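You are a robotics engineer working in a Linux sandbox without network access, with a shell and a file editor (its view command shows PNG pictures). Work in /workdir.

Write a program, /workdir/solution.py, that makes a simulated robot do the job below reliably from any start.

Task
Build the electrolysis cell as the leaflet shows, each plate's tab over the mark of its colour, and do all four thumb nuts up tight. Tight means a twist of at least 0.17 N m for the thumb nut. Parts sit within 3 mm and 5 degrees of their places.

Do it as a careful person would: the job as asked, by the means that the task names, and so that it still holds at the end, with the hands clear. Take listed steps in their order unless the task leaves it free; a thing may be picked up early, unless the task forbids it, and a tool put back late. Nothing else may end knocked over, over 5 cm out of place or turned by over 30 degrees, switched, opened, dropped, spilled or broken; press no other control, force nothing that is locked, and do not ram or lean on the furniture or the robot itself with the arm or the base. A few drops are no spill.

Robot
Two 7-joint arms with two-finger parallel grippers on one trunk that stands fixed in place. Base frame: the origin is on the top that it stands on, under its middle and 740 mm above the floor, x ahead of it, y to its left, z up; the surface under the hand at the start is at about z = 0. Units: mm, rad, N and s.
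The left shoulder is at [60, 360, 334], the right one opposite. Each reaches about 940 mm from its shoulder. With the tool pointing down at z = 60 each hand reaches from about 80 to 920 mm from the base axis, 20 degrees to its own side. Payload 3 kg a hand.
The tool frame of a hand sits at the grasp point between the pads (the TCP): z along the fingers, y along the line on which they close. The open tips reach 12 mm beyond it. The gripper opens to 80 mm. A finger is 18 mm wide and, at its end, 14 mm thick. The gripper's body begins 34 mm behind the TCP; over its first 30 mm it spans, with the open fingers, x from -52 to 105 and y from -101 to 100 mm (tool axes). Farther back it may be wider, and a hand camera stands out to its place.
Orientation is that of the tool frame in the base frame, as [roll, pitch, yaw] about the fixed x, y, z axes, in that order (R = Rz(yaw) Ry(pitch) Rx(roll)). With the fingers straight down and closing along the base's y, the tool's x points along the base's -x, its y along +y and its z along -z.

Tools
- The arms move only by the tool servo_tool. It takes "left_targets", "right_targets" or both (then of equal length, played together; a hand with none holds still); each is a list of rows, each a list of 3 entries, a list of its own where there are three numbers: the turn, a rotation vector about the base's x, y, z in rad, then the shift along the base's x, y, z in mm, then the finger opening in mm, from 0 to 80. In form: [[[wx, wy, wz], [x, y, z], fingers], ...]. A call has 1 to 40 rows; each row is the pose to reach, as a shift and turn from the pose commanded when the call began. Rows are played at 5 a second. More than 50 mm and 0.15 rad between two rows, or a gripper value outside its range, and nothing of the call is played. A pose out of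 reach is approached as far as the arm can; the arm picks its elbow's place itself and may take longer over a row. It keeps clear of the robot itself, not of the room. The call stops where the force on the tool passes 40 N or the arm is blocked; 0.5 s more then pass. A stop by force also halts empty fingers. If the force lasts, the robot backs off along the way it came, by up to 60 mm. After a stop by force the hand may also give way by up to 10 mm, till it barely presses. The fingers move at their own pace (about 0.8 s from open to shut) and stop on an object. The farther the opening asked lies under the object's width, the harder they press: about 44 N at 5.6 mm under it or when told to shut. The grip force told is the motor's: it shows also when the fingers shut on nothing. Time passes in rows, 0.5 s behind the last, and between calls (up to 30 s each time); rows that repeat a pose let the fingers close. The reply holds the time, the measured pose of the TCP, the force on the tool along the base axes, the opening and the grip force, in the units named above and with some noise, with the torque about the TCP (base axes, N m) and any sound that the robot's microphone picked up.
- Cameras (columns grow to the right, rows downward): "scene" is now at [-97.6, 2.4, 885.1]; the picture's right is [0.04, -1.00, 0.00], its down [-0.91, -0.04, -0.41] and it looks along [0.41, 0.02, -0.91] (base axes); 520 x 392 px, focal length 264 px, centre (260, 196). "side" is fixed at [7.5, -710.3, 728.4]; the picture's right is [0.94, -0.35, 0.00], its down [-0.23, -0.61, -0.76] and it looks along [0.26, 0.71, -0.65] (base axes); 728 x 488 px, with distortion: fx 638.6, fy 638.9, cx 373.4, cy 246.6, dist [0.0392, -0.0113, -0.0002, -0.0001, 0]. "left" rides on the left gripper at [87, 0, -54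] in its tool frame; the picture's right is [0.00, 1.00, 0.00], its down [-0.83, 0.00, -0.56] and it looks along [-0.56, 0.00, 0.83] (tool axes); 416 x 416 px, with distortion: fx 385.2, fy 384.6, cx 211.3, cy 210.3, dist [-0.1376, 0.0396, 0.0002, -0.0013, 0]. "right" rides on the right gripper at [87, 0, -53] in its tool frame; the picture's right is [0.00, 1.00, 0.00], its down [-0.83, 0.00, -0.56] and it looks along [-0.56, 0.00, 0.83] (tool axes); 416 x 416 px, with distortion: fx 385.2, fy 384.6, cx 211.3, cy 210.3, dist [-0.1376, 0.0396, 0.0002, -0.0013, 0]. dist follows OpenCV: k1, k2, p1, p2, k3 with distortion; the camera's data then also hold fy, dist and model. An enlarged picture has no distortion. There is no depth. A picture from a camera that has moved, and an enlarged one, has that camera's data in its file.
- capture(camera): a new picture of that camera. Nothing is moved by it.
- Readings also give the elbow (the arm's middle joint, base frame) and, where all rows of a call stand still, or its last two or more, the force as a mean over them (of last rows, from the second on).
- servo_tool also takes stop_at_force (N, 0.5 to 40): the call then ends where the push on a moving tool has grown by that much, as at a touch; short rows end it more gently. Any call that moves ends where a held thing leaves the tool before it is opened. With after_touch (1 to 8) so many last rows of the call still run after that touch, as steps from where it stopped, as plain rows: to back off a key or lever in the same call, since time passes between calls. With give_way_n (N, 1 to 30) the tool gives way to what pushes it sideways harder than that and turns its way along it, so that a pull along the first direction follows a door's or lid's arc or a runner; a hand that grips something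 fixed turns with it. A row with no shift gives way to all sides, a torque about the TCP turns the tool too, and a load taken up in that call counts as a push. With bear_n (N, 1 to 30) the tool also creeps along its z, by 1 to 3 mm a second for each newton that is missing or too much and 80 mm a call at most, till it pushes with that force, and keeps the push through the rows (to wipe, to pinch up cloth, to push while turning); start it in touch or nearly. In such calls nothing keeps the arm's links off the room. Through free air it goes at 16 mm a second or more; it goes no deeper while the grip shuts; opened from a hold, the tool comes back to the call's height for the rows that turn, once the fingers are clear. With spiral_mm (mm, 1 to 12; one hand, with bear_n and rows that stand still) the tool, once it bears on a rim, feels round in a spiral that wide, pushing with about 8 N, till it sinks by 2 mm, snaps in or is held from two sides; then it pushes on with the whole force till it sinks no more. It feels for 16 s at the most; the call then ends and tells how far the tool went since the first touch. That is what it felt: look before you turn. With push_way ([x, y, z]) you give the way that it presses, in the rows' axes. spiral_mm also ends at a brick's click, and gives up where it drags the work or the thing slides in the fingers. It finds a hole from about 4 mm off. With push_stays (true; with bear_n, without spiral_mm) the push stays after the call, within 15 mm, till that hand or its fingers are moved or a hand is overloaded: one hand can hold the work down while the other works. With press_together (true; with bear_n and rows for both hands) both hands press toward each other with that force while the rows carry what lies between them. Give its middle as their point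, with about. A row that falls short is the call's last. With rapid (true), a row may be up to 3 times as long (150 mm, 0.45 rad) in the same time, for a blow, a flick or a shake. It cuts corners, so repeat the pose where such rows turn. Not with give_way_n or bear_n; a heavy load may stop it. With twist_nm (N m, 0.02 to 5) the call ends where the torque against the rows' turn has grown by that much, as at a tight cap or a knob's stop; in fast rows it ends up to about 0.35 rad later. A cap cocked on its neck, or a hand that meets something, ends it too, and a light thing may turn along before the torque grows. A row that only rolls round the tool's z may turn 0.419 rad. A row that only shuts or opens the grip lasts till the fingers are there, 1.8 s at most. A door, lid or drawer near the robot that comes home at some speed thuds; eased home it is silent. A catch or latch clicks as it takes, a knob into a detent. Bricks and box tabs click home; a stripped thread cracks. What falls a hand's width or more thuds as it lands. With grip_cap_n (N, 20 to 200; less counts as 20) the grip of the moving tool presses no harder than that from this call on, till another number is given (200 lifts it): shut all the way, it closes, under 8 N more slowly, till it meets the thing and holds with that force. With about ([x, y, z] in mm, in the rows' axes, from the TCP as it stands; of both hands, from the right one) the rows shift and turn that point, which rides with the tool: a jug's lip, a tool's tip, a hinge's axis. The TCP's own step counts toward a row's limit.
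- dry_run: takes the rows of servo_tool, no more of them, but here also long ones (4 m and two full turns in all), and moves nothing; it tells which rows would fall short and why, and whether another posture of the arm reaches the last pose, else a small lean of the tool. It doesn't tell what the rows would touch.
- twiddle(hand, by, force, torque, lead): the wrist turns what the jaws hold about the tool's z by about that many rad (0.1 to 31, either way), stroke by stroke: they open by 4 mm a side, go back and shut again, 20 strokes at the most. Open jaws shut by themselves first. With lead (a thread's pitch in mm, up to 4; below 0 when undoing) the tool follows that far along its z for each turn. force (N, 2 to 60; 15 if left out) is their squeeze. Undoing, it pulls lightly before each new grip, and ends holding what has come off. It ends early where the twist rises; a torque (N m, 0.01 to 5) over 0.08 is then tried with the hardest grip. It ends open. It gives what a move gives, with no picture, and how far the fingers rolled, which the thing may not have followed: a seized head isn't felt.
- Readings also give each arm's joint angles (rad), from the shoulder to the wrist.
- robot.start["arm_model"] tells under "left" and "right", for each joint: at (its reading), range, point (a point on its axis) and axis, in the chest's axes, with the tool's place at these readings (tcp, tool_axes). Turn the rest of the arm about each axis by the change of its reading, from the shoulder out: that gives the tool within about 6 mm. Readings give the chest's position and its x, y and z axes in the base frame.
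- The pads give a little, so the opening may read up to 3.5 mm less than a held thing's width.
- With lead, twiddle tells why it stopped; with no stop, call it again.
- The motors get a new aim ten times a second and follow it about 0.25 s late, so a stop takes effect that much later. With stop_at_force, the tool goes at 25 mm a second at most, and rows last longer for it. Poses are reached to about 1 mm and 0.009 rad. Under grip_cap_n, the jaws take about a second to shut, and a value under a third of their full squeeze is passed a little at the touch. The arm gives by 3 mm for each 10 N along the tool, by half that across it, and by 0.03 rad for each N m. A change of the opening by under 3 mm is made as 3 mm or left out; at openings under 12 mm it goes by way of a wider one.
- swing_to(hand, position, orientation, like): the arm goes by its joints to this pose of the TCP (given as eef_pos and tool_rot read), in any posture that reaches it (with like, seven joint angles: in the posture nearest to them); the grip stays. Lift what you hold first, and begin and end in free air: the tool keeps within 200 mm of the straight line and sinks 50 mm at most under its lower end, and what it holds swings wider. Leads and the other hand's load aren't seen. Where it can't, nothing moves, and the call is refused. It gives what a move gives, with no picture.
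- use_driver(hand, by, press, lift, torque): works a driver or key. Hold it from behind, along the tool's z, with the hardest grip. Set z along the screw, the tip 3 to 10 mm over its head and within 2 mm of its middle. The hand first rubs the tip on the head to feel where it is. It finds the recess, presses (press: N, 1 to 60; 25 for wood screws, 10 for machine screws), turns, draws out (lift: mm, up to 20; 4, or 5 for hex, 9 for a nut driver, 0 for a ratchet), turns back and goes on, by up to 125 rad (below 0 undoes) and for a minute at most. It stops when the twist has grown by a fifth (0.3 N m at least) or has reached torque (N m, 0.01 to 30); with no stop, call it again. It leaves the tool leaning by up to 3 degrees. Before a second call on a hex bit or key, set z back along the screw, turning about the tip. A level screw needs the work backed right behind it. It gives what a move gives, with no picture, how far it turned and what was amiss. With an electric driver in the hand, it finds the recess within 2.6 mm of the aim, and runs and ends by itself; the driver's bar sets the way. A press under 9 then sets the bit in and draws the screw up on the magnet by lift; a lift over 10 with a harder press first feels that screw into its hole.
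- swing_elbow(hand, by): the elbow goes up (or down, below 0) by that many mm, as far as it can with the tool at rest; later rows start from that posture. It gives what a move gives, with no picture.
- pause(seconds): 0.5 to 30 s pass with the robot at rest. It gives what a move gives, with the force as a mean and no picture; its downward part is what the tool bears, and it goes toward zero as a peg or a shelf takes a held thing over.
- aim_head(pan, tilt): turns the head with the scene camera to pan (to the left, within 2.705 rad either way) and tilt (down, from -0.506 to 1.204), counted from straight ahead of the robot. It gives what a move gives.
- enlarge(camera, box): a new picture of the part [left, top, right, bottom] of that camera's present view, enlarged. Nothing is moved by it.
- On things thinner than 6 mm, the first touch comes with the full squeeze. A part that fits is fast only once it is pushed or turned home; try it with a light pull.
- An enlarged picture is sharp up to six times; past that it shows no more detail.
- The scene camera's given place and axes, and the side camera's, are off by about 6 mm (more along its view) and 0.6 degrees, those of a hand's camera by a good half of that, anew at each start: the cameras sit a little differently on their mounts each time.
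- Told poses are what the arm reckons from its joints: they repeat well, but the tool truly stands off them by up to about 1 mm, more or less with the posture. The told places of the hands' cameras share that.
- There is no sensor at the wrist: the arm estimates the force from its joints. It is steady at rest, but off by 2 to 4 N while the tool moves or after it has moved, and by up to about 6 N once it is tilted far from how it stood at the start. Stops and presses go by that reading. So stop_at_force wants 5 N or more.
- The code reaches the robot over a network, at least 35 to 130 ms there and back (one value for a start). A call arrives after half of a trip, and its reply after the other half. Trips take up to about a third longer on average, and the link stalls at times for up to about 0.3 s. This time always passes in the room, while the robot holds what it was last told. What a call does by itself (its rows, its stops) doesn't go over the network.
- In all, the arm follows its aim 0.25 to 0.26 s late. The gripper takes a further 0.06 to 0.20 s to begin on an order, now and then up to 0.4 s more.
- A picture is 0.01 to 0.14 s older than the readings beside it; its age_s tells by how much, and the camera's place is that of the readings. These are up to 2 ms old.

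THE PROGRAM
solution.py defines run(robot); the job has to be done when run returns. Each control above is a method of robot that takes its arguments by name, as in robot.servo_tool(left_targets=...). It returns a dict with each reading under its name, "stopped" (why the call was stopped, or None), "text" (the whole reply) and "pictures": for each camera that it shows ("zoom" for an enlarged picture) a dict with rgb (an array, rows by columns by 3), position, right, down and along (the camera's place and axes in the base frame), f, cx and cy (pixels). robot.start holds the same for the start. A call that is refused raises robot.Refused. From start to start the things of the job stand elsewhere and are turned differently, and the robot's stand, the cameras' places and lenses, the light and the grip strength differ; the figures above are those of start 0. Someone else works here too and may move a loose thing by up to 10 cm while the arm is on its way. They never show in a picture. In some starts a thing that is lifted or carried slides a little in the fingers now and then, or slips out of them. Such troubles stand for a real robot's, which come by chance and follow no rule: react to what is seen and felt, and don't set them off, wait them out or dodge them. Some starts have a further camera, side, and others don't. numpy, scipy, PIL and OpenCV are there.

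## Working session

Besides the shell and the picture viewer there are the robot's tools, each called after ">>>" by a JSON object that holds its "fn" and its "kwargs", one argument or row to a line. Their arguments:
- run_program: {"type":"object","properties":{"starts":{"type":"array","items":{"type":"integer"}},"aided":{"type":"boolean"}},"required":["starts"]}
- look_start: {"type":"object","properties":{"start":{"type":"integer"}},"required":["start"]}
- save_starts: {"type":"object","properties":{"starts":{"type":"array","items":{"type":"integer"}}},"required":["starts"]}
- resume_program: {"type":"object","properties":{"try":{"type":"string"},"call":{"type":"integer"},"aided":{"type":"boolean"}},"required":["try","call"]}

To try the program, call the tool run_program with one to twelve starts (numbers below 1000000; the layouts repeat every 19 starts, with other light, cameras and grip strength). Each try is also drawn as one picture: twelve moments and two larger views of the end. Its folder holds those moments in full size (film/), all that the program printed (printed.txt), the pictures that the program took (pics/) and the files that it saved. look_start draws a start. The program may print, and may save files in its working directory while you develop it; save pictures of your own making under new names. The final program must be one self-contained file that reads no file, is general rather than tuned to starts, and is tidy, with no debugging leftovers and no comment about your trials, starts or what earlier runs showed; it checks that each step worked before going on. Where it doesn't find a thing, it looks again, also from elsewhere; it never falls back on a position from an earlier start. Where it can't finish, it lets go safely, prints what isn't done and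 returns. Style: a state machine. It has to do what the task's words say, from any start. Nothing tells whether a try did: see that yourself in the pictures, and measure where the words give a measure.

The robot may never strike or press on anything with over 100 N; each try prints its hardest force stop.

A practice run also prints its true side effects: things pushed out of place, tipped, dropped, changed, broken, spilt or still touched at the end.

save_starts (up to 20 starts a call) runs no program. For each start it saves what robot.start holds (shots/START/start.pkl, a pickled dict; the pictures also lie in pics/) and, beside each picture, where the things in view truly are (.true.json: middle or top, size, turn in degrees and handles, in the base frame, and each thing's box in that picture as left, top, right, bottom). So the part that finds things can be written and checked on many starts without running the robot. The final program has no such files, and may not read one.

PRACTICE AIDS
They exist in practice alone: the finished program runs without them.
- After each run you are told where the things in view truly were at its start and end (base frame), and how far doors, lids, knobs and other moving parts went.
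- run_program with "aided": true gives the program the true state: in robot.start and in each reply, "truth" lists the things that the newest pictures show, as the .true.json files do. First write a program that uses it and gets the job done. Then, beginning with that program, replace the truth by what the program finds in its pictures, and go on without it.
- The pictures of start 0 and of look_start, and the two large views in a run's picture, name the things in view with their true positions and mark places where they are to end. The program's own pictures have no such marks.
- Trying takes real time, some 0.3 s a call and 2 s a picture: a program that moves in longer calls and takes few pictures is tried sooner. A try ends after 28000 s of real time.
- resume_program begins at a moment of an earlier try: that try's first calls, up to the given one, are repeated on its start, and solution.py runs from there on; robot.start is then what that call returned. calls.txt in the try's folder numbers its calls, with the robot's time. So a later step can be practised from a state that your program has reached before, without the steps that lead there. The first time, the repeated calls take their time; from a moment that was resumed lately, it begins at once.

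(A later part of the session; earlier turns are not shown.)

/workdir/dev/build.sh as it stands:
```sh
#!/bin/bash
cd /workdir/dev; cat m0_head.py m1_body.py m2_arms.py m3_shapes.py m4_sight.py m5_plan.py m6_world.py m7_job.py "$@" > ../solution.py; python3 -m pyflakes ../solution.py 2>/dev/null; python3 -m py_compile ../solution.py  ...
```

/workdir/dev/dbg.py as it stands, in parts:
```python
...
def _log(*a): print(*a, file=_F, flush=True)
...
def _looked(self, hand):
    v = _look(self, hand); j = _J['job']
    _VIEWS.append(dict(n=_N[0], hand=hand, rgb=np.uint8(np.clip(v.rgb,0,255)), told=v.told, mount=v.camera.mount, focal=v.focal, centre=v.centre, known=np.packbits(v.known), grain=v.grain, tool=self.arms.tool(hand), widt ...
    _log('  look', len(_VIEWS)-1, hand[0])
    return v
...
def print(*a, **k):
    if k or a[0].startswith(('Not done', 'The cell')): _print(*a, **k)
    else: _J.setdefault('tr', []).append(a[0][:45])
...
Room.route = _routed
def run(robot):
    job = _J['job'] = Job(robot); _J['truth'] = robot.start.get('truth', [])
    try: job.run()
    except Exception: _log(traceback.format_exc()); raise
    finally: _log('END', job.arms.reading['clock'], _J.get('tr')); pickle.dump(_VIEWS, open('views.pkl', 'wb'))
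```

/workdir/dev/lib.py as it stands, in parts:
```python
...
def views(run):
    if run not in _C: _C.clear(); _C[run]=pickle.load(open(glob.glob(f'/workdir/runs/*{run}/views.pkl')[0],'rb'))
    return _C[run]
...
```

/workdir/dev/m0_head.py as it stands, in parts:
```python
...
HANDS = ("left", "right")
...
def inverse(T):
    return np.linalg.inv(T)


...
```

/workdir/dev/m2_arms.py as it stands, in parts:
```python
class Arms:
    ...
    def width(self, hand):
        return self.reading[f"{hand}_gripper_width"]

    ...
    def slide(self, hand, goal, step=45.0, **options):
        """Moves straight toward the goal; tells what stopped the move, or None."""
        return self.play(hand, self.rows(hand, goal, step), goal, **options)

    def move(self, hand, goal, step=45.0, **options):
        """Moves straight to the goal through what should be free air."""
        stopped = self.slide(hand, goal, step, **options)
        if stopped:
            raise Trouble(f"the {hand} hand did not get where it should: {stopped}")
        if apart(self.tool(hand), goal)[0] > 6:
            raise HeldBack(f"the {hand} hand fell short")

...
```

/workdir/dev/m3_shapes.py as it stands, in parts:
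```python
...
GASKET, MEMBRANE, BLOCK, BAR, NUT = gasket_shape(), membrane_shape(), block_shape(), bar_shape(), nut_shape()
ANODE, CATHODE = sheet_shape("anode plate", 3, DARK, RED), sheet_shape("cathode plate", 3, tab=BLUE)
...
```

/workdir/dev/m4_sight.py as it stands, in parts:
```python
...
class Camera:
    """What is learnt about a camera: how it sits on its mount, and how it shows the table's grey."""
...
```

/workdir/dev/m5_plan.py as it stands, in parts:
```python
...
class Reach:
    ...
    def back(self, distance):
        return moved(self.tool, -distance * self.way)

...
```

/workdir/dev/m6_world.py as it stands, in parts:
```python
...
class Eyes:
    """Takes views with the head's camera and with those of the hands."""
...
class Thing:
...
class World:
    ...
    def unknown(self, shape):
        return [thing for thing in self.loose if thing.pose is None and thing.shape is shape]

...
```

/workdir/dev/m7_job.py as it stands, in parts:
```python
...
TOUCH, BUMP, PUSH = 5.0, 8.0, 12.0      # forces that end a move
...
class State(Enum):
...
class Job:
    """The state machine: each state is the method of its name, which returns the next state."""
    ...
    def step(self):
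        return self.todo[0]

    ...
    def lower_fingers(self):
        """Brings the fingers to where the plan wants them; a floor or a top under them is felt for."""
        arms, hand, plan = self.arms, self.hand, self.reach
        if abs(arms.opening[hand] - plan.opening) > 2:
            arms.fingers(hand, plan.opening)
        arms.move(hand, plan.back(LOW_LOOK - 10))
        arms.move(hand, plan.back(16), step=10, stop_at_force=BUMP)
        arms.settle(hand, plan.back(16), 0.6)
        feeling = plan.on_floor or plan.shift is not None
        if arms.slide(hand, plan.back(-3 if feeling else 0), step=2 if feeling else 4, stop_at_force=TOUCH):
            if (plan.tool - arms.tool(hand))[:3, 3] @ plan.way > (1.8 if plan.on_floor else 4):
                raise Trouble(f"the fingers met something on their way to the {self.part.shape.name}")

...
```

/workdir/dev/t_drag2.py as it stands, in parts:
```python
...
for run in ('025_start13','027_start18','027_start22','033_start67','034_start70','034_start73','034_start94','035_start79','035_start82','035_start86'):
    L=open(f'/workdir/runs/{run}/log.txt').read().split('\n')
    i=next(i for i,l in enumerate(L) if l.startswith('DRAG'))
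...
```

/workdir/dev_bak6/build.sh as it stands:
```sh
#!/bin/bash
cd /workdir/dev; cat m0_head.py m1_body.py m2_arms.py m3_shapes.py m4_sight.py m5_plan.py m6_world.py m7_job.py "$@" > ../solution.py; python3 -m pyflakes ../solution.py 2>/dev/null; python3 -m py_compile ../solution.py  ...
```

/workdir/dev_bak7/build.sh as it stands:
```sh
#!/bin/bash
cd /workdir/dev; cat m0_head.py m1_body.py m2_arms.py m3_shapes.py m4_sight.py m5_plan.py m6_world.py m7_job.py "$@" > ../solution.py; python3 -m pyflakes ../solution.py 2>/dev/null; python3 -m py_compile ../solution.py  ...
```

```bash
cd /workdir/dev; cat > mkres.py <<'E'
# mkres.py run look steps  -> res.py ; prints the call to resume from
from lib import *
run,i,steps=sys.argv[1],int(sys.argv[2]),int(sys.argv[3])
V=views(run); d=V[i]
L=open(f'/workdir/runs/{run}/log.txt').read().split('\n')
refused=sum('REFUSED' in l and int(l.split()[0][1:])<=d['n'] for l in L if l.startswith('  #'))
l=lambda T:None if T is None else np.round(T,6).tolist()
cams={}
for h in HANDS:
    v=[x for x in V[:i+1] if x['hand']==h][-1]; cams[h]=(l(v['mount']),l(inverse(v['tool'])@v['told']))
S=dict(cell=l(d['cell']),built=[(n,l(T)) for n,T in d['built']],loose=[(n,l(T)) for n,T in d['loose']],fixtures=[l(T) for n,T in d['fixtures']],cams=cams,steps=steps,lead=None)
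if len(sys.argv)>4: S['lead']=[float(x) for x in sys.argv[4].split(',')]
open('res.py','w').write('\n_S='+repr(S)+'''
def run(robot):
    SH={s.name:s for s in (GASKET,ANODE,CATHODE,MEMBRANE,BLOCK,BAR,NUT)}; A=lambda T:None if T is None else np.array(T)
    def init(self,arms):
        self.arms=arms; self.cameras={n:Camera() for n in ('scene',*HANDS)}; self.seats={h:A(_S['cams'][h][1]) for h in HANDS}
        for h in HANDS: self.cameras[h].mount=A(_S['cams'][h][0])
    Eyes.__init__=init
    job=_J['job']=Job(robot); _J['truth']=robot.start.get('truth',[]); W=job.world
    for h in HANDS: job.arms.opening[h]=float(job.arms.width(h))
    job.room.cell=A(_S['cell']); job.cell_lost=False; job.uncalibrated=[]; job.uninspected=[]
    for t,T in zip(W.trays+[W.leaflet],_S['fixtures']): t.pose=A(T)
    job.room.leaflet=W.leaflet.pose
    W.loose=[Thing(SH[n],A(T)) for n,T in _S['loose']]; W.built=[Thing(SH[n],A(T)) for n,T in _S['built']]
    job.nuts=[t for t in W.built if t.shape is NUT]; job.todo=job.todo[len(W.built):]; end=len(job.todo)-_S['steps']
    if _S['lead']: W.unknown(job.step.shape)[0].leads=[np.array(_S['lead'])]
    Job.clear_view=lambda self:self.onward()
    onward=Job.onward
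    Job.onward=lambda self:State.DONE if len(self.todo)<=end else onward(self)
    try: job.run()
    except Exception: _log(traceback.format_exc()); raise
    finally: _log('END', job.arms.reading['clock'], _J.get('tr')); pickle.dump(_VIEWS, open('views.pkl', 'wb'))
''')
print('call',d['n']-refused,d['state'],len(d['built']))
E
python3 mkres.py 035_start80 29 1 && ./build.sh dbg.py res.py
```

```text
call 159 approach 3
2549 ../solution.py
```

>>> {"fn": "resume_program", "kwargs": {
  "try": "035_start80",
  "call": 159,
  "aided": true
}}

```text
start 80: the program ran to its end; ended at 285 s after 47 calls; force stops 0; side effects: none; picture: runs/040_start80/film.png
truly, at the start (base frame, mm): cell base middle [301.0, 121.0, 40.0], turned 138.0 degrees; cell gasket middle [293.0, 455.0, 16.0], turned -87.0 degrees; anode plate middle [370.0, 308.0, 20.0], turned -94.0 degrees; membrane frame middle [441.0, 456.0, 6.0], turned -90.0 degrees; cathode plate middle [286.0, 302.0, 19.0], turned -92.0 degrees; cell gasket middle [451.0, 294.0, 20.0], turned -90.0 degrees; top cell block middle [469.0, 141.0, 9.0], turned -78.0 degrees; clamp bar middle [434.0, -140.0, 15.0], turned -91.0 degrees; clamp bar middle [412.0, -185.0, 18.0], turned -88.0 degrees; thumb nut middle [182.0, -226.0, 8.0], turned 40.0 degrees; thumb nut middle [122.0, -71.0, 8.0], turned 172.0 degrees; thumb nut middle [236.0, -3.0, 8.0], turned 1.0 degrees; thumb nut middle [422.0, -75.0, 12.0], turned 29.0 degrees; leaflet middle [632.0, 37.0, 133.0], turned -90.0 degrees
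truly, at the end (base frame, mm): cell base middle [301.0, 121.0, 40.0], turned 138.0 degrees; cell gasket middle [293.0, 455.0, 16.0], turned -87.0 degrees; anode plate middle [310.0, 113.0, 35.0], turned 138.0 degrees; membrane frame middle [300.0, 122.0, 38.0], turned -42.0 degrees; cathode plate middle [292.0, 130.0, 42.0], turned 138.0 degrees; cell gasket middle [301.0, 122.0, 32.0], turned -43.0 degrees; top cell block middle [469.0, 141.0, 9.0], turned -78.0 degrees; clamp bar middle [434.0, -140.0, 15.0], turned -91.0 degrees; clamp bar middle [412.0, -185.0, 18.0], turned -88.0 degrees; thumb nut middle [182.0, -226.0, 8.0], turned 40.0 degrees; thumb nut middle [122.0, -71.0, 8.0], turned 172.0 degrees; thumb nut middle [236.0, -3.0, 8.0], turned 1.0 degrees; thumb nut middle [422.0, -75.0, 12.0], turned 29.0 degrees; leaflet middle [632.0, 37.0, 133.0], turned -90.0 degrees
Not done: gasket not on; top block not on; clamp bar not on; clamp bar not on; thumb nut not on; thumb nut not on; thumb nut not on; thumb nut not on; thumb nuts not all tight
```

```bash
cd /workdir/dev; grep -E "plan|TROUBLE|bear_n|locate" ../runs/040_start80/log.txt | cut -c1-170 | head -12; python3 mkres.py 035_start85 112 1 157,70,10 && ./build.sh dbg.py res.py
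```

```text
   plan right (264.3 314.8 33.4 y0 t180) c9.9 w0.0 o0  [-24.   1.  -0.] part (286.7 313.9 19.0 y-92 t27) held None cpu3
    locate cathode plate (286.7 314.4 18.6 y-92 t27) 0.83  err[ 0.3  0.4 -0.4] tt27
    locate cathode plate (286.7 314.2 18.7 y-92 t27) 0.81  err[ 0.3  0.2 -0.3] tt27
   plan right (264.3 315.2 33.3 y0 t180) c8.4 w0.0 o0  [-24.   1.  -0.] part (286.7 314.2 18.6 y-92 t27) held None cpu7
  #11 242.5 servo r {'bear_n': 8.0, 'push_way': [0.0, 0.0, -1.0]} [241.5 317.   33.3] y-0 t0 w 0.0 g 17.8 F [2.4, -0.9, 6.3] Mz 0.09  
    locate cathode plate (274.4 315.7 18.9 y-90 t2) 0.78  err[ 0.4 -0.3 -1.1] tt0
   plan right (274.7 315.7 23.4 y90 t180) c2.5 w56.0 o66   part (274.7 315.7 19.9 y-90 t0) held None cpu1
    locate cathode plate (274.3 314.9 18.0 y-90 t0) 0.81  err[ 0.3 -1.1 -2. ] tt0
    locate cathode plate (274.4 314.7 18.4 y-90 t0) 0.78  err[ 0.4 -1.3 -1.6] tt0
   plan right (274.4 315.8 23.1 y90 t180) c1.0 w56.0 o66   part (274.4 315.8 19.6 y-90 t0) held None cpu2
   plan right (300.5 120.7 52.8 y-42 t180) c0.8 w56.0 o0   part (274.4 315.8 19.6 y-90 t0) held (-0.2 -0.2 4.3 y-180 t180) cpu0
   plan right (300.6 121.3 52.9 y-43 t179) c-1.2 w56.0 o0   part (274.4 315.8 19.6 y-90 t0) held (0.4 -0.2 4.5 y-180 t179) cpu1
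call 649 search 11
2549 ../solution.py
```

>>> {"fn": "resume_program", "kwargs": {
  "try": "035_start85",
  "call": 649,
  "aided": true
}}

```text
start 85: the program ran to its end; ended at 1428 s after 95 calls; force stops 1, the hardest at 40 N; side effects: none; picture: runs/041_start85/film.png
truly, at the start (base frame, mm): cell base middle [159.0, 124.0, 40.0], turned -174.0 degrees; cell gasket middle [261.0, 452.0, 20.0], turned -94.0 degrees; anode plate middle [368.0, 321.0, 20.0], turned -95.0 degrees; membrane frame middle [437.0, 457.0, 6.0], turned -89.0 degrees; cathode plate middle [279.0, 306.0, 20.0], turned -93.0 degrees; cell gasket middle [455.0, 295.0, 20.0], turned -90.0 degrees; top cell block middle [125.0, -162.0, 9.0], turned -31.0 degrees; clamp bar middle [405.0, -96.0, 18.0], turned -100.0 degrees; clamp bar middle [407.0, -201.0, 18.0], turned -97.0 degrees; thumb nut middle [254.0, -89.0, 8.0], turned -172.0 degrees; thumb nut middle [448.0, 127.0, 8.0], turned 137.0 degrees; thumb nut middle [533.0, -223.0, 8.0], turned 172.0 degrees; thumb nut middle [465.0, -149.0, 12.0], turned -2.0 degrees; leaflet middle [606.0, 139.0, 133.0], turned -88.0 degrees
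truly, at the end (base frame, mm): cell base middle [159.0, 124.0, 40.0], turned -174.0 degrees; cell gasket middle [159.0, 125.0, 45.0], turned -174.0 degrees; anode plate middle [170.0, 125.0, 35.0], turned -174.0 degrees; membrane frame middle [158.0, 124.0, 38.0], turned 6.0 degrees; cathode plate middle [146.0, 123.0, 42.0], turned -174.0 degrees; cell gasket middle [159.0, 124.0, 32.0], turned 6.0 degrees; top cell block middle [158.0, 124.0, 55.0], turned -174.0 degrees; clamp bar middle [133.0, 122.0, 68.0], turned 7.0 degrees; clamp bar middle [185.0, 127.0, 68.0], turned 6.0 degrees; thumb nut middle [189.0, 87.0, 85.0], turned -9.0 degrees; thumb nut middle [180.0, 167.0, 85.0], turned 127.0 degrees; thumb nut middle [129.0, 161.0, 85.0], turned -46.0 degrees; thumb nut middle [137.0, 81.0, 85.0], turned -6.0 degrees; leaflet middle [606.0, 139.0, 133.0], turned -88.0 degrees
Not done: thumb nuts not all tight
```

```bash
cd /workdir/dev; grep -vE "^    (search|fit|best)|look" ../runs/041_start85/log.txt | cut -c1-200 | head -75
```

```text
CHOOSE thumb nut 11
SEARCH thumb nut 11
  #1 1208.9 servo r  [135.8  70.5 170.2] y-180 t0 w 32.4 g 0.0 F [0.1, 1.9, -0.1] Mz 0.08  
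CHOOSE thumb nut 11
   plan left (159.2 67.5 49.6 y120 t131) c15.2 w0.0 o0  [ 15. -26.   0.] part (157.7 70.2 23.0 y1 t90) held None cpu18
APPROACH thumb nut 11
  #4 1235.0 swing r  [225.5  71.4 230.5] y-180 t0 w 32.4 g 0.1 F [-0.6, -0.4, 0.6] Mz -0.07  
  #5 1238.6 swing r  [ 431.8 -244.8  821.9] y-112 t34 w 32.4 g 0.2 F [0.6, 1.6, 0.9] Mz 0.01  
  #6 1240.7 swing l  [266.   38.4 204. ] y120 t49 w 32.2 g 0.0 F [-1.2, -1.0, -0.6] Mz -0.06  
  #7 1241.8 swing l  [175.8  38.1 144.3] y120 t49 w 32.2 g 0.2 F [-0.9, 0.3, -0.2] Mz 0.13  
    locate thumb nut (158.3 70.6 24.2 y89 t91) 0.63  err[0.3 0.6 1.2] tt90
  #10 1264.8 servo l  [176.2  38.1 144.3] y120 t49 w 0.0 g 24.3 F [-0.8, 0.4, -0.4] Mz 0.17  
  #11 1268.0 servo l {'stop_at_force': 12.0} [176.5  36.4  79.4] y119 t49 w 0.0 g 24.3 F [-2.5, 0.3, 2.1] Mz -0.06  
    locate thumb nut (158.4 70.2 24.0 y89 t92) 0.47  err[0.4 0.2 1. ] tt90
   plan left (159.8 64.9 49.9 y120 t131) c13.3 w0.0 o0  [ 15. -26.   0.] part (158.4 70.3 23.3 y-1 t92) held None cpu41
DRAG thumb nut 11
  #14 1290.7 servo l  [173.2  41.8  72.6] y120 t49 w 0.0 g 24.2 F [-2.9, -0.1, 1.7] Mz -0.03  
  #15 1292.0 servo l {'stop_at_force': 8.0} [166.2  54.4  60.8] y120 t49 w 0.0 g 24.3 F [-1.9, 0.6, 1.0] Mz 0.06  
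  #16 1294.9 servo l {'stop_at_force': 5.0} [158.9  66.3  48.8] y120 t49 w 0.0 g 23.5 F [-0.8, 1.5, 2.6] Mz 0.14 stopped in row 10 (left hand): the force on the tool changed by as muc 
  #17 1298.5 servo l {'bear_n': 8.0, 'push_way': [0.0, 0.0, -1.0]} [173.9  40.2  43.2] y120 t49 w 0.0 g 24.5 F [-1.7, 2.1, 0.9] Mz 0.07  
  #18 1299.8 servo l  [173.9  41.4  87.7] y120 t49 w 0.0 g 23.7 F [-0.9, 1.5, -0.1] Mz -0.11  
  #19 1300.9 servo l  [174.   41.4 122.1] y120 t49 w 0.0 g 23.8 F [-2.5, -0.3, -0.5] Mz -0.21  
    locate thumb nut (150.0 41.4 13.0 y-75 t48) 0.27  err[4.  0.4 5. ] tt0
    locate thumb nut (113.6 96.1 26.6 y120 t90) 0.05  err[-23.4  15.1 -58.4] tt0
TROUBLE drag the thumb nut is not where it was
RECOVER thumb nut 11
CHOOSE thumb nut 11
   plan left (159.8 64.9 49.9 y120 t131) c13.3 w0.0 o0  [ 15. -26.   0.] part None held None cpu0
SEARCH thumb nut 11
  #22 1304.0 swing l  [263.8  41.4 182.3] y120 t49 w 0.0 g 24.1 F [-2.1, 0.2, 1.0] Mz -0.07  
  #23 1306.7 swing l  [432.9 244.1 821. ] y112 t34 w 0.0 g 23.9 F [-1.3, 0.2, -0.6] Mz 0.01  
  #24 1309.6 swing r  [329.5  60.2 347.7] y-77 t0 w 32.4 g 0.1 F [1.1, -0.5, 1.4] Mz 0.05  
  #25 1311.3 swing r  [184.5  25.6 170.5] y-60 t0 w 32.4 g 0.1 F [0.6, 0.7, 1.6] Mz 0.18  
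CHOOSE thumb nut 11
   plan left (148.8 38.1 17.9 y120 t146) c13.1 w24.0 o34   part (147.0 41.3 7.5 y0 t0) held None cpu3
APPROACH thumb nut 11
  #28 1322.9 swing r  [330.3  59.9 347.1] y-73 t1 w 32.4 g 0.0 F [-0.6, -0.3, 1.3] Mz -0.06  
  #29 1325.7 swing r  [ 432.4 -244.1  822.1] y-111 t34 w 32.4 g 0.1 F [-0.4, 1.4, 3.2] Mz 0.0  
  #30 1328.9 swing l  [238.6  38.2 188.1] y120 t34 w 0.0 g 24.1 F [-1.1, -1.0, 1.8] Mz 0.05  
  #31 1330.0 swing l  [148.6  38.5 128.1] y120 t34 w 0.0 g 23.9 F [-0.1, -0.6, 1.5] Mz -0.02  
    locate thumb nut (147.1 41.2 8.2 y-0 t1) 0.61  err[1.1 0.2 0.2] tt0
  #34 1336.2 servo l  [148.7  38.7 127.8] y120 t34 w 34.0 g 0.0 F [-0.5, -0.7, 1.9] Mz -0.03  
  #35 1339.3 servo l {'stop_at_force': 12.0} [148.6  37.6  62.6] y120 t34 w 34.0 g 0.0 F [-0.9, -1.1, 0.5] Mz -0.04  
    locate thumb nut (147.0 41.4 9.3 y-0 t0) 0.66  err[1.  0.4 1.3] tt0
   plan left (149.0 37.9 17.7 y120 t146) c11.1 w24.0 o34   part (147.2 41.0 7.5 y0 t0) held None cpu8
GRIP thumb nut 11
  #38 1345.2 servo l  [148.7  37.5  52.5] y120 t35 w 34.0 g 0.0 F [-0.8, -0.6, 0.2] Mz 0.03  
  #39 1346.5 servo l {'stop_at_force': 8.0} [149.5  37.2  34.1] y120 t34 w 34.0 g 0.0 F [-0.9, -1.1, 1.4] Mz 0.21  
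  #40 1347.3 servo l  [149.4  37.4  33.9] y120 t34 w 34.0 g 0.2 F [-1.0, -0.9, 1.1] Mz 0.2  
  #41 1348.0 servo l  [149.4  37.4  33.9] y120 t34 w 34.0 g 0.1 F [-0.9, -1.0, 1.1] Mz 0.21  
  #42 1348.8 servo l  [148.3  38.3  33.9] y120 t34 w 34.0 g 0.1 F [-0.4, -1.2, 0.6] Mz 0.09  
  #43 1349.5 servo l  [148.3  38.3  33.8] y120 t34 w 34.0 g 0.0 F [-0.6, -1.2, 0.6] Mz 0.08  
  #44 1351.4 servo l {'stop_at_force': 5.0} [149.2  37.8  17.4] y120 t34 w 34.0 g 0.1 F [-0.7, 0.0, 1.2] Mz 0.23 stopped in row 5 (left hand): the force on the tool changed by as much 
  #45 1352.8 servo l {'grip_cap_n': 30} [149.2  37.8  17.4] y120 t34 w 22.8 g 29.6 F [-0.2, -0.2, 1.2] Mz 0.24  
  #46 1353.9 servo l  [149.1  37.5  32.6] y120 t34 w 22.8 g 30.0 F [0.2, -0.7, -1.0] Mz -0.06  
  #47 1355.1 servo l  [149.2  38.1  62.3] y120 t34 w 22.8 g 29.3 F [-0.7, -0.4, -1.6] Mz 0.0  
  #48 1356.2 servo l  [148.8  38.3 127.5] y120 t34 w 22.8 g 29.2 F [-1.2, -1.2, -0.6] Mz -0.12  
CARRY thumb nut 11
   plan left (149.0 37.9 17.7 y120 t146) c11.1 w24.0 o34   part (147.2 41.0 7.5 y0 t0) held (-1.8 0.4 10.1 y115 t145) cpu0
SET_DOWN thumb nut 11
  #51 1360.8 servo l  [333.   -3.  126.6] y135 t35 w 22.8 g 29.4 F [-1.8, 0.6, -0.3] Mz 0.01  
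  #52 1363.9 servo l {'stop_at_force': 12.0} [332.4  -3.1  62.3] y135 t35 w 22.8 g 29.3 F [-1.5, 0.1, 0.8] Mz 0.11  
  #53 1365.8 servo l {'stop_at_force': 8.0} [332.4  -3.7  29. ] y135 t35 w 22.8 g 29.5 F [-1.1, 0.1, -0.8] Mz -0.12  
  #54 1367.6 servo l {'stop_at_force': 5.0} [333.   -3.8  17.5] y135 t35 w 22.8 g 29.9 F [-0.6, -0.6, 1.0] Mz -0.08 stopped in row 6 (left hand): the force on the tool changed by as much 
  #55 1368.6 servo l  [332.9  -3.8  17.4] y135 t35 w 31.7 g 0.1 F [-0.7, -0.2, 0.6] Mz -0.07  
  #56 1369.9 servo l  [332.4  -3.5  62.5] y135 t35 w 31.7 g 0.1 F [-1.2, -0.4, -0.7] Mz -0.15  
  #57 1371.1 servo l  [332.5  -2.8 126.5] y135 t34 w 31.7 g 0.1 F [-1.5, -0.7, -0.7] Mz -0.21  
    locate thumb nut (329.4 -0.3 11.8 y0 t1) 0.76  err[-0.6  1.7  3.8] tt0
CHOOSE thumb nut 11
   plan right (329.4 -0.3 18.8 y-120 t180) c1.5 w24.0 o34   part (329.4 -0.3 11.8 y0 t0) held None cpu1
APPROACH thumb nut 11
  #60 1377.3 swing l  [433.3 243.3 821. ] y112 t34 w 31.7 g 0.0 F [-0.2, 0.8, 1.0] Mz -0.08  
  #61 1380.4 swing r  [419.9  -0.1 189. ] y-120 t0 w 32.4 g 0.1 F [1.2, 0.0, 1.8] Mz -0.02  
  #62 1381.5 swing r  [329.5  -0.1 128.7] y-120 t0 w 32.4 g 0.1 F [0.7, 1.1, 1.8] Mz 0.05  
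    locate thumb nut (329.8 -1.1 7.4 y0 t1) 0.76  err[-0.2  0.9 -0.6] tt0
```

```bash
cd /workdir/dev; grep -B3 -A2 -E "passed its" ../runs/041_start85/log.txt | cut -c1-220; echo; grep -c "passed its" ../runs/035_*/log.txt | tr '\n' ' '; python3 mkres.py 035_start68 43 1 && ./build.sh dbg.py res.py
```

```text
../runs/035_start68/log.txt:0 ../runs/035_start76/log.txt:0 ../runs/035_start78/log.txt:0 ../runs/035_start79/log.txt:0 ../runs/035_start80/log.txt:1 ../runs/035_start81/log.txt:0 ../runs/035_start82/log.txt:0 ../runs/035_start83/log.txt:0 ../runs/035_start84/log.txt:0 ../runs/035_start85/log.txt:1 ../runs/035_start86/log.txt:0 ../runs/035_start87/log.txt:0 call 244 approach 3
2549 ../solution.py
```

>>> {"fn": "resume_program", "kwargs": {
  "try": "035_start68",
  "call": 244,
  "aided": true
}}

```text
start 68: the program ran to its end; ended at 395 s after 34 calls; force stops 1, the hardest at 40 N; side effects: none; picture: runs/042_start68/film.png
truly, at the start (base frame, mm): cell base middle [276.0, -14.0, 40.0], turned -88.0 degrees; cell gasket middle [290.0, 354.0, 18.0], turned -88.0 degrees; anode plate middle [376.0, 199.0, 20.0], turned -90.0 degrees; membrane frame middle [438.0, 354.0, 6.0], turned -91.0 degrees; cathode plate middle [264.0, 201.0, 20.0], turned -89.0 degrees; cell gasket middle [453.0, 222.0, 14.0], turned -90.0 degrees; top cell block middle [96.0, -219.0, 9.0], turned -98.0 degrees; clamp bar middle [416.0, -172.0, 8.0], turned -100.0 degrees; clamp bar middle [407.0, -306.0, 18.0], turned -90.0 degrees; thumb nut middle [587.0, -276.0, 8.0], turned -46.0 degrees; thumb nut middle [187.0, -129.0, 8.0], turned 23.0 degrees; thumb nut middle [331.0, -406.0, 8.0], turned 27.0 degrees; thumb nut middle [391.0,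 40.0, 8.0], turned -141.0 degrees; leaflet middle [619.0, -26.0, 133.0], turned -86.0 degrees
truly, at the end (base frame, mm): cell base middle [276.0, -14.0, 40.0], turned -88.0 degrees; cell gasket middle [276.0, -14.0, 32.0], turned -87.0 degrees; anode plate middle [276.0, -2.0, 35.0], turned -88.0 degrees; membrane frame middle [276.0, -14.0, 38.0], turned -88.0 degrees; cathode plate middle [277.0, -26.0, 42.0], turned -88.0 degrees; cell gasket middle [453.0, 222.0, 14.0], turned -90.0 degrees; top cell block middle [96.0, -219.0, 9.0], turned -98.0 degrees; clamp bar middle [416.0, -172.0, 8.0], turned -100.0 degrees; clamp bar middle [407.0, -306.0, 18.0], turned -90.0 degrees; thumb nut middle [587.0, -276.0, 8.0], turned -46.0 degrees; thumb nut middle [187.0, -129.0, 8.0], turned 23.0 degrees; thumb nut middle [331.0, -406.0, 8.0], turned 27.0 degrees; thumb nut middle [391.0, 40.0, 8.0], turned -141.0 degrees; leaflet middle [619.0, -26.0, 133.0], turned -86.0 degrees
Not done: gasket not on; top block not on; clamp bar not on; clamp bar not on; thumb nut not on; thumb nut not on; thumb nut not on; thumb nut not on; thumb nuts not all tight
```

```bash
cd /workdir/dev; grep -E "plan|TROUBLE|bear_n|grip_cap|stopped|END" ../runs/042_start68/log.txt | cut -c1-170 | head -40; grep -nE "^(GRIP|TROUBLE)|look|plan.*floor" ../runs/035_start78/log.txt | sed -n '25,70p' | cut -c1-150
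```

```text
   plan right (311.8 199.8 16.5 y-90 t179) c3.4 w55.1 o65 floor  part (311.8 199.8 12.6 y-90 t14) held None cpu2
   plan right (311.6 200.2 16.4 y-90 t180) c2.0 w55.1 o65 floor  part (311.6 200.2 12.0 y-90 t14) held None cpu6
  #10 368.4 servo r {'stop_at_force': 5.0} [311.6 199.6  16.7] y-90 t0 w 65.8 g 0.1 F [1.2, -0.1, 1.3] Mz 0.06 stopped in row 10 (right hand): the force on the tool passe
  #11 369.8 servo r {'grip_cap_n': 20} [311.9 199.6  16.7] y-90 t0 w 54.2 g 17.3 F [1.4, 0.3, 1.1] Mz 0.0  
   plan right (274.8 -16.4 60.2 y-88 t165) c1.1 w55.1 o0   part (311.6 200.2 12.0 y-90 t14) held (-1.9 0.1 5.6 y0 t165) cpu0
   plan right (274.3 -15.7 60.0 y-88 t166) c-0.8 w55.1 o0   part (311.6 200.2 12.0 y-90 t14) held (-1.7 0.1 5.8 y0 t166) cpu1
END 394.4 None
176:  look 20 l
180:GRIP anode plate 1
189:  look 21 l
194:  look 22 l
200:  look 23 l
213:  look 24 l
218:   plan left (444.4 358.7 16.1 y-87 t180) c1.8 w56.0 o66 floor  part (444.4 358.7 6.0 y-87 t0) held None cpu0
221:  look 25 l
226:  look 26 l
229:   plan left (442.3 359.1 16.2 y-88 t180) c0.2 w56.0 o66 floor  part (442.3 359.1 5.4 y-88 t0) held None cpu2
230:GRIP membrane frame 2
244:  look 27 l
249:  look 28 l
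255:  look 29 l
268:  look 30 l
279:  look 31 r
284:  look 32 r
288:GRIP cathode plate 3
297:TROUBLE grip the part slipped out of the fingers
304:  look 33 r
309:   plan right (298.7 249.9 18.6 y-93 t169) c13.7 w53.5 o63 floor  part (297.7 232.8 15.5 y-93 t21) held None cpu1
312:  look 34 r
316:  look 35 r
321:  look 36 r
324:   plan right (296.8 205.9 16.5 y87 t180) c11.8 w53.6 o64 floor  part (298.3 232.9 14.8 y-93 t20) held None cpu5
325:GRIP cathode plate 3
331:TROUBLE grip the part slipped out of the fingers
337:   plan right (299.3 249.9 16.5 y87 t180) c13.1 w53.6 o64 floor  part (298.3 232.9 14.8 y-93 t20) held None cpu2
340:  look 37 r
345:  look 38 r
348:   plan right (301.6 249.4 16.3 y90 t180) c11.3 w54.2 o64 floor  part (301.8 232.4 13.8 y-90 t18) held None cpu4
349:GRIP cathode plate 3
355:TROUBLE grip the part slipped out of the fingers
361:   plan right (301.6 259.4 16.3 y-90 t180) c13.6 w54.2 o64 floor  part (301.8 232.4 13.8 y-90 t18) held None cpu2
364:  look 39 r
369:  look 40 r
372:   plan right (310.6 252.4 16.5 y-92 t180) c10.9 w54.8 o65 floor  part (310.2 235.4 12.5 y-92 t15) held None cpu5
373:GRIP cathode plate 3
383:  look 41 r
385:   plan right (310.6 252.4 16.5 y-92 t180) c10.9 w54.8 o65 floor  part (310.2 235.4 12.5 y-92 t15) held (17.4 0.0 5.3 y-0 t165) cpu0
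395:  look 42 r
398:   plan right (574.2 -350.3 12.7 y-90 t180) c2.2 w56.0 o66 floor  part (574.2 -350.3 1.5 y-90 t0) held None cpu1
401:  look 43 r
405:  look 44 r
407:   plan right (574.3 -350.6 12.7 y-90 t180) c0.7 w56.0 o66 floor  part (574.3 -350.6 1.5 y-90 t0) held None cpu2
408:GRIP cathode plate 3
```

```bash
cd /workdir/dev; python3 - <<'E'
def sub(f,a,b):
    s=open(f).read(); assert s.count(a)==1,(f,a,s.count(a)); open(f,'w').write(s.replace(a,b))
sub('m7_job.py','''        if arms.slide(hand, plan.back(-3 if feeling else 0), step=2 if feeling else 4, stop_at_force=TOUCH):
''','''        if feeling:
            arms.move(hand, plan.back(5), step=4, stop_at_force=TOUCH)
        if arms.slide(hand, plan.back(-3 if feeling else 0), step=1 if feeling else 4, stop_at_force=TOUCH):
''')
E
python3 mkres.py 035_start78 38 1 && ./build.sh dbg.py res.py
```

```text
call 208 approach 3
2551 ../solution.py
```

>>> {"fn": "resume_program", "kwargs": {
  "try": "035_start78",
  "call": 208,
  "aided": true
}}

```text
start 78: the program ran to its end; ended at 379 s after 54 calls; force stops 0; side effects: none; picture: runs/043_start78/film.png
truly, at the start (base frame, mm): cell base middle [290.0, 5.0, 40.0], turned 31.0 degrees; cell gasket middle [269.0, 347.0, 20.0], turned -89.0 degrees; anode plate middle [363.0, 220.0, 20.0], turned -88.0 degrees; membrane frame middle [442.0, 358.0, 6.0], turned -87.0 degrees; cathode plate middle [275.0, 202.0, 20.0], turned -91.0 degrees; cell gasket middle [452.0, 223.0, 14.0], turned -103.0 degrees; top cell block middle [260.0, -175.0, 9.0], turned -67.0 degrees; clamp bar middle [409.0, -200.0, 18.0], turned -82.0 degrees; clamp bar middle [389.0, -270.0, 18.0], turned -90.0 degrees; thumb nut middle [279.0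, -416.0, 8.0], turned -129.0 degrees; thumb nut middle [448.0, -61.0, 8.0], turned -19.0 degrees; thumb nut middle [450.0, -396.0, 8.0], turned -160.0 degrees; thumb nut middle [281.0, -320.0, 8.0], turned 162.0 degrees; leaflet middle [623.0, -35.0, 133.0], turned -89.0 degrees
truly, at the end (base frame, mm): cell base middle [290.0, 5.0, 40.0], turned 31.0 degrees; cell gasket middle [290.0, 5.0, 32.0], turned -149.0 degrees; anode plate middle [279.0, -2.0, 35.0], turned 31.0 degrees; membrane frame middle [290.0, 4.0, 38.0], turned -149.0 degrees; cathode plate middle [300.0, 11.0, 42.0], turned 31.0 degrees; cell gasket middle [452.0, 223.0, 14.0], turned -103.0 degrees; top cell block middle [260.0, -175.0, 9.0], turned -67.0 degrees; clamp bar middle [409.0, -200.0, 18.0], turned -82.0 degrees; clamp bar middle [389.0, -270.0, 18.0], turned -90.0 degrees; thumb nut middle [279.0, -416.0, 8.0], turned -129.0 degrees; thumb nut middle [448.0, -61.0, 8.0], turned -19.0 degrees; thumb nut middle [450.0, -396.0, 8.0], turned -160.0 degrees; thumb nut middle [281.0, -320.0, 8.0], turned 162.0 degrees; leaflet middle [623.0, -35.0, 133.0], turned -89.0 degrees
Not done: gasket not on; top block not on; clamp bar not on; clamp bar not on; thumb nut not on; thumb nut not on; thumb nut not on; thumb nut not on; thumb nuts not all tight
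```

```bash
cd /workdir/dev; grep -E "plan|TROUBLE|bear_n|grip_cap|stopped|END" ../runs/043_start78/log.txt | cut -c1-170 | head -40
```

```text
   plan right (301.9 248.8 16.3 y90 t180) c12.7 w54.2 o64 floor  part (302.0 231.8 13.7 y-90 t18) held None cpu2
   plan right (301.8 248.8 16.2 y89 t180) c11.7 w54.2 o64 floor  part (301.6 221.8 13.7 y-90 t18) held None cpu7
  #11 316.5 servo r {'stop_at_force': 5.0} [302.2 249.2  16.5] y89 t1 w 64.3 g 0.1 F [0.0, -0.1, 0.8] Mz -0.13 stopped in row 9 (right hand): the force on the tool change
  #12 317.8 servo r {'grip_cap_n': 20} [302.5 249.1  16.4] y89 t1 w 53.8 g 17.7 F [0.4, 0.4, 0.7] Mz -0.16  
   plan right (301.8 248.8 16.2 y89 t180) c11.7 w54.2 o64 floor  part (301.6 221.8 13.7 y-90 t18) held (-28.4 0.3 4.3 y180 t162) cpu0
   plan right (576.7 -351.6 12.7 y-90 t180) c2.3 w56.0 o66 floor  part (576.7 -351.6 1.5 y90 t0) held None cpu1
   plan right (577.0 -351.3 12.7 y-90 t180) c0.8 w56.0 o66 floor  part (577.0 -351.3 1.5 y90 t0) held None cpu2
  #38 359.8 servo r {'stop_at_force': 5.0} [ 577.2 -351.6   12.6] y-90 t0 w 65.8 g 0.0 F [-0.1, 0.9, 1.4] Mz -0.02 stopped in row 9 (right hand): the force on the tool ch
  #39 361.1 servo r {'grip_cap_n': 20} [ 577.1 -351.5   12.6] y-90 t0 w 55.5 g 18.3 F [-0.2, 1.1, 1.3] Mz -0.05  
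   plan right (289.2 4.1 53.6 y-149 t179) c0.4 w56.0 o0   part (577.0 -351.3 1.5 y90 t0) held (-1.0 0.1 12.1 y180 t179) cpu0
  #49 374.2 servo r  [289.3   4.3 105.5] y-149 t0 w 36.8 g 0.4 F [0.0, -0.3, 1.2] Mz -0.09 stopped in row 2 (right hand): the held thing left the tool; the comma 
TROUBLE align the part slipped out of the fingers
END 378.6 ['ALIGN: the part slipped out of the fingers']
```

```bash
cd /workdir/dev; ./build.sh dbg.py
```

```text
2529 ../solution.py
```

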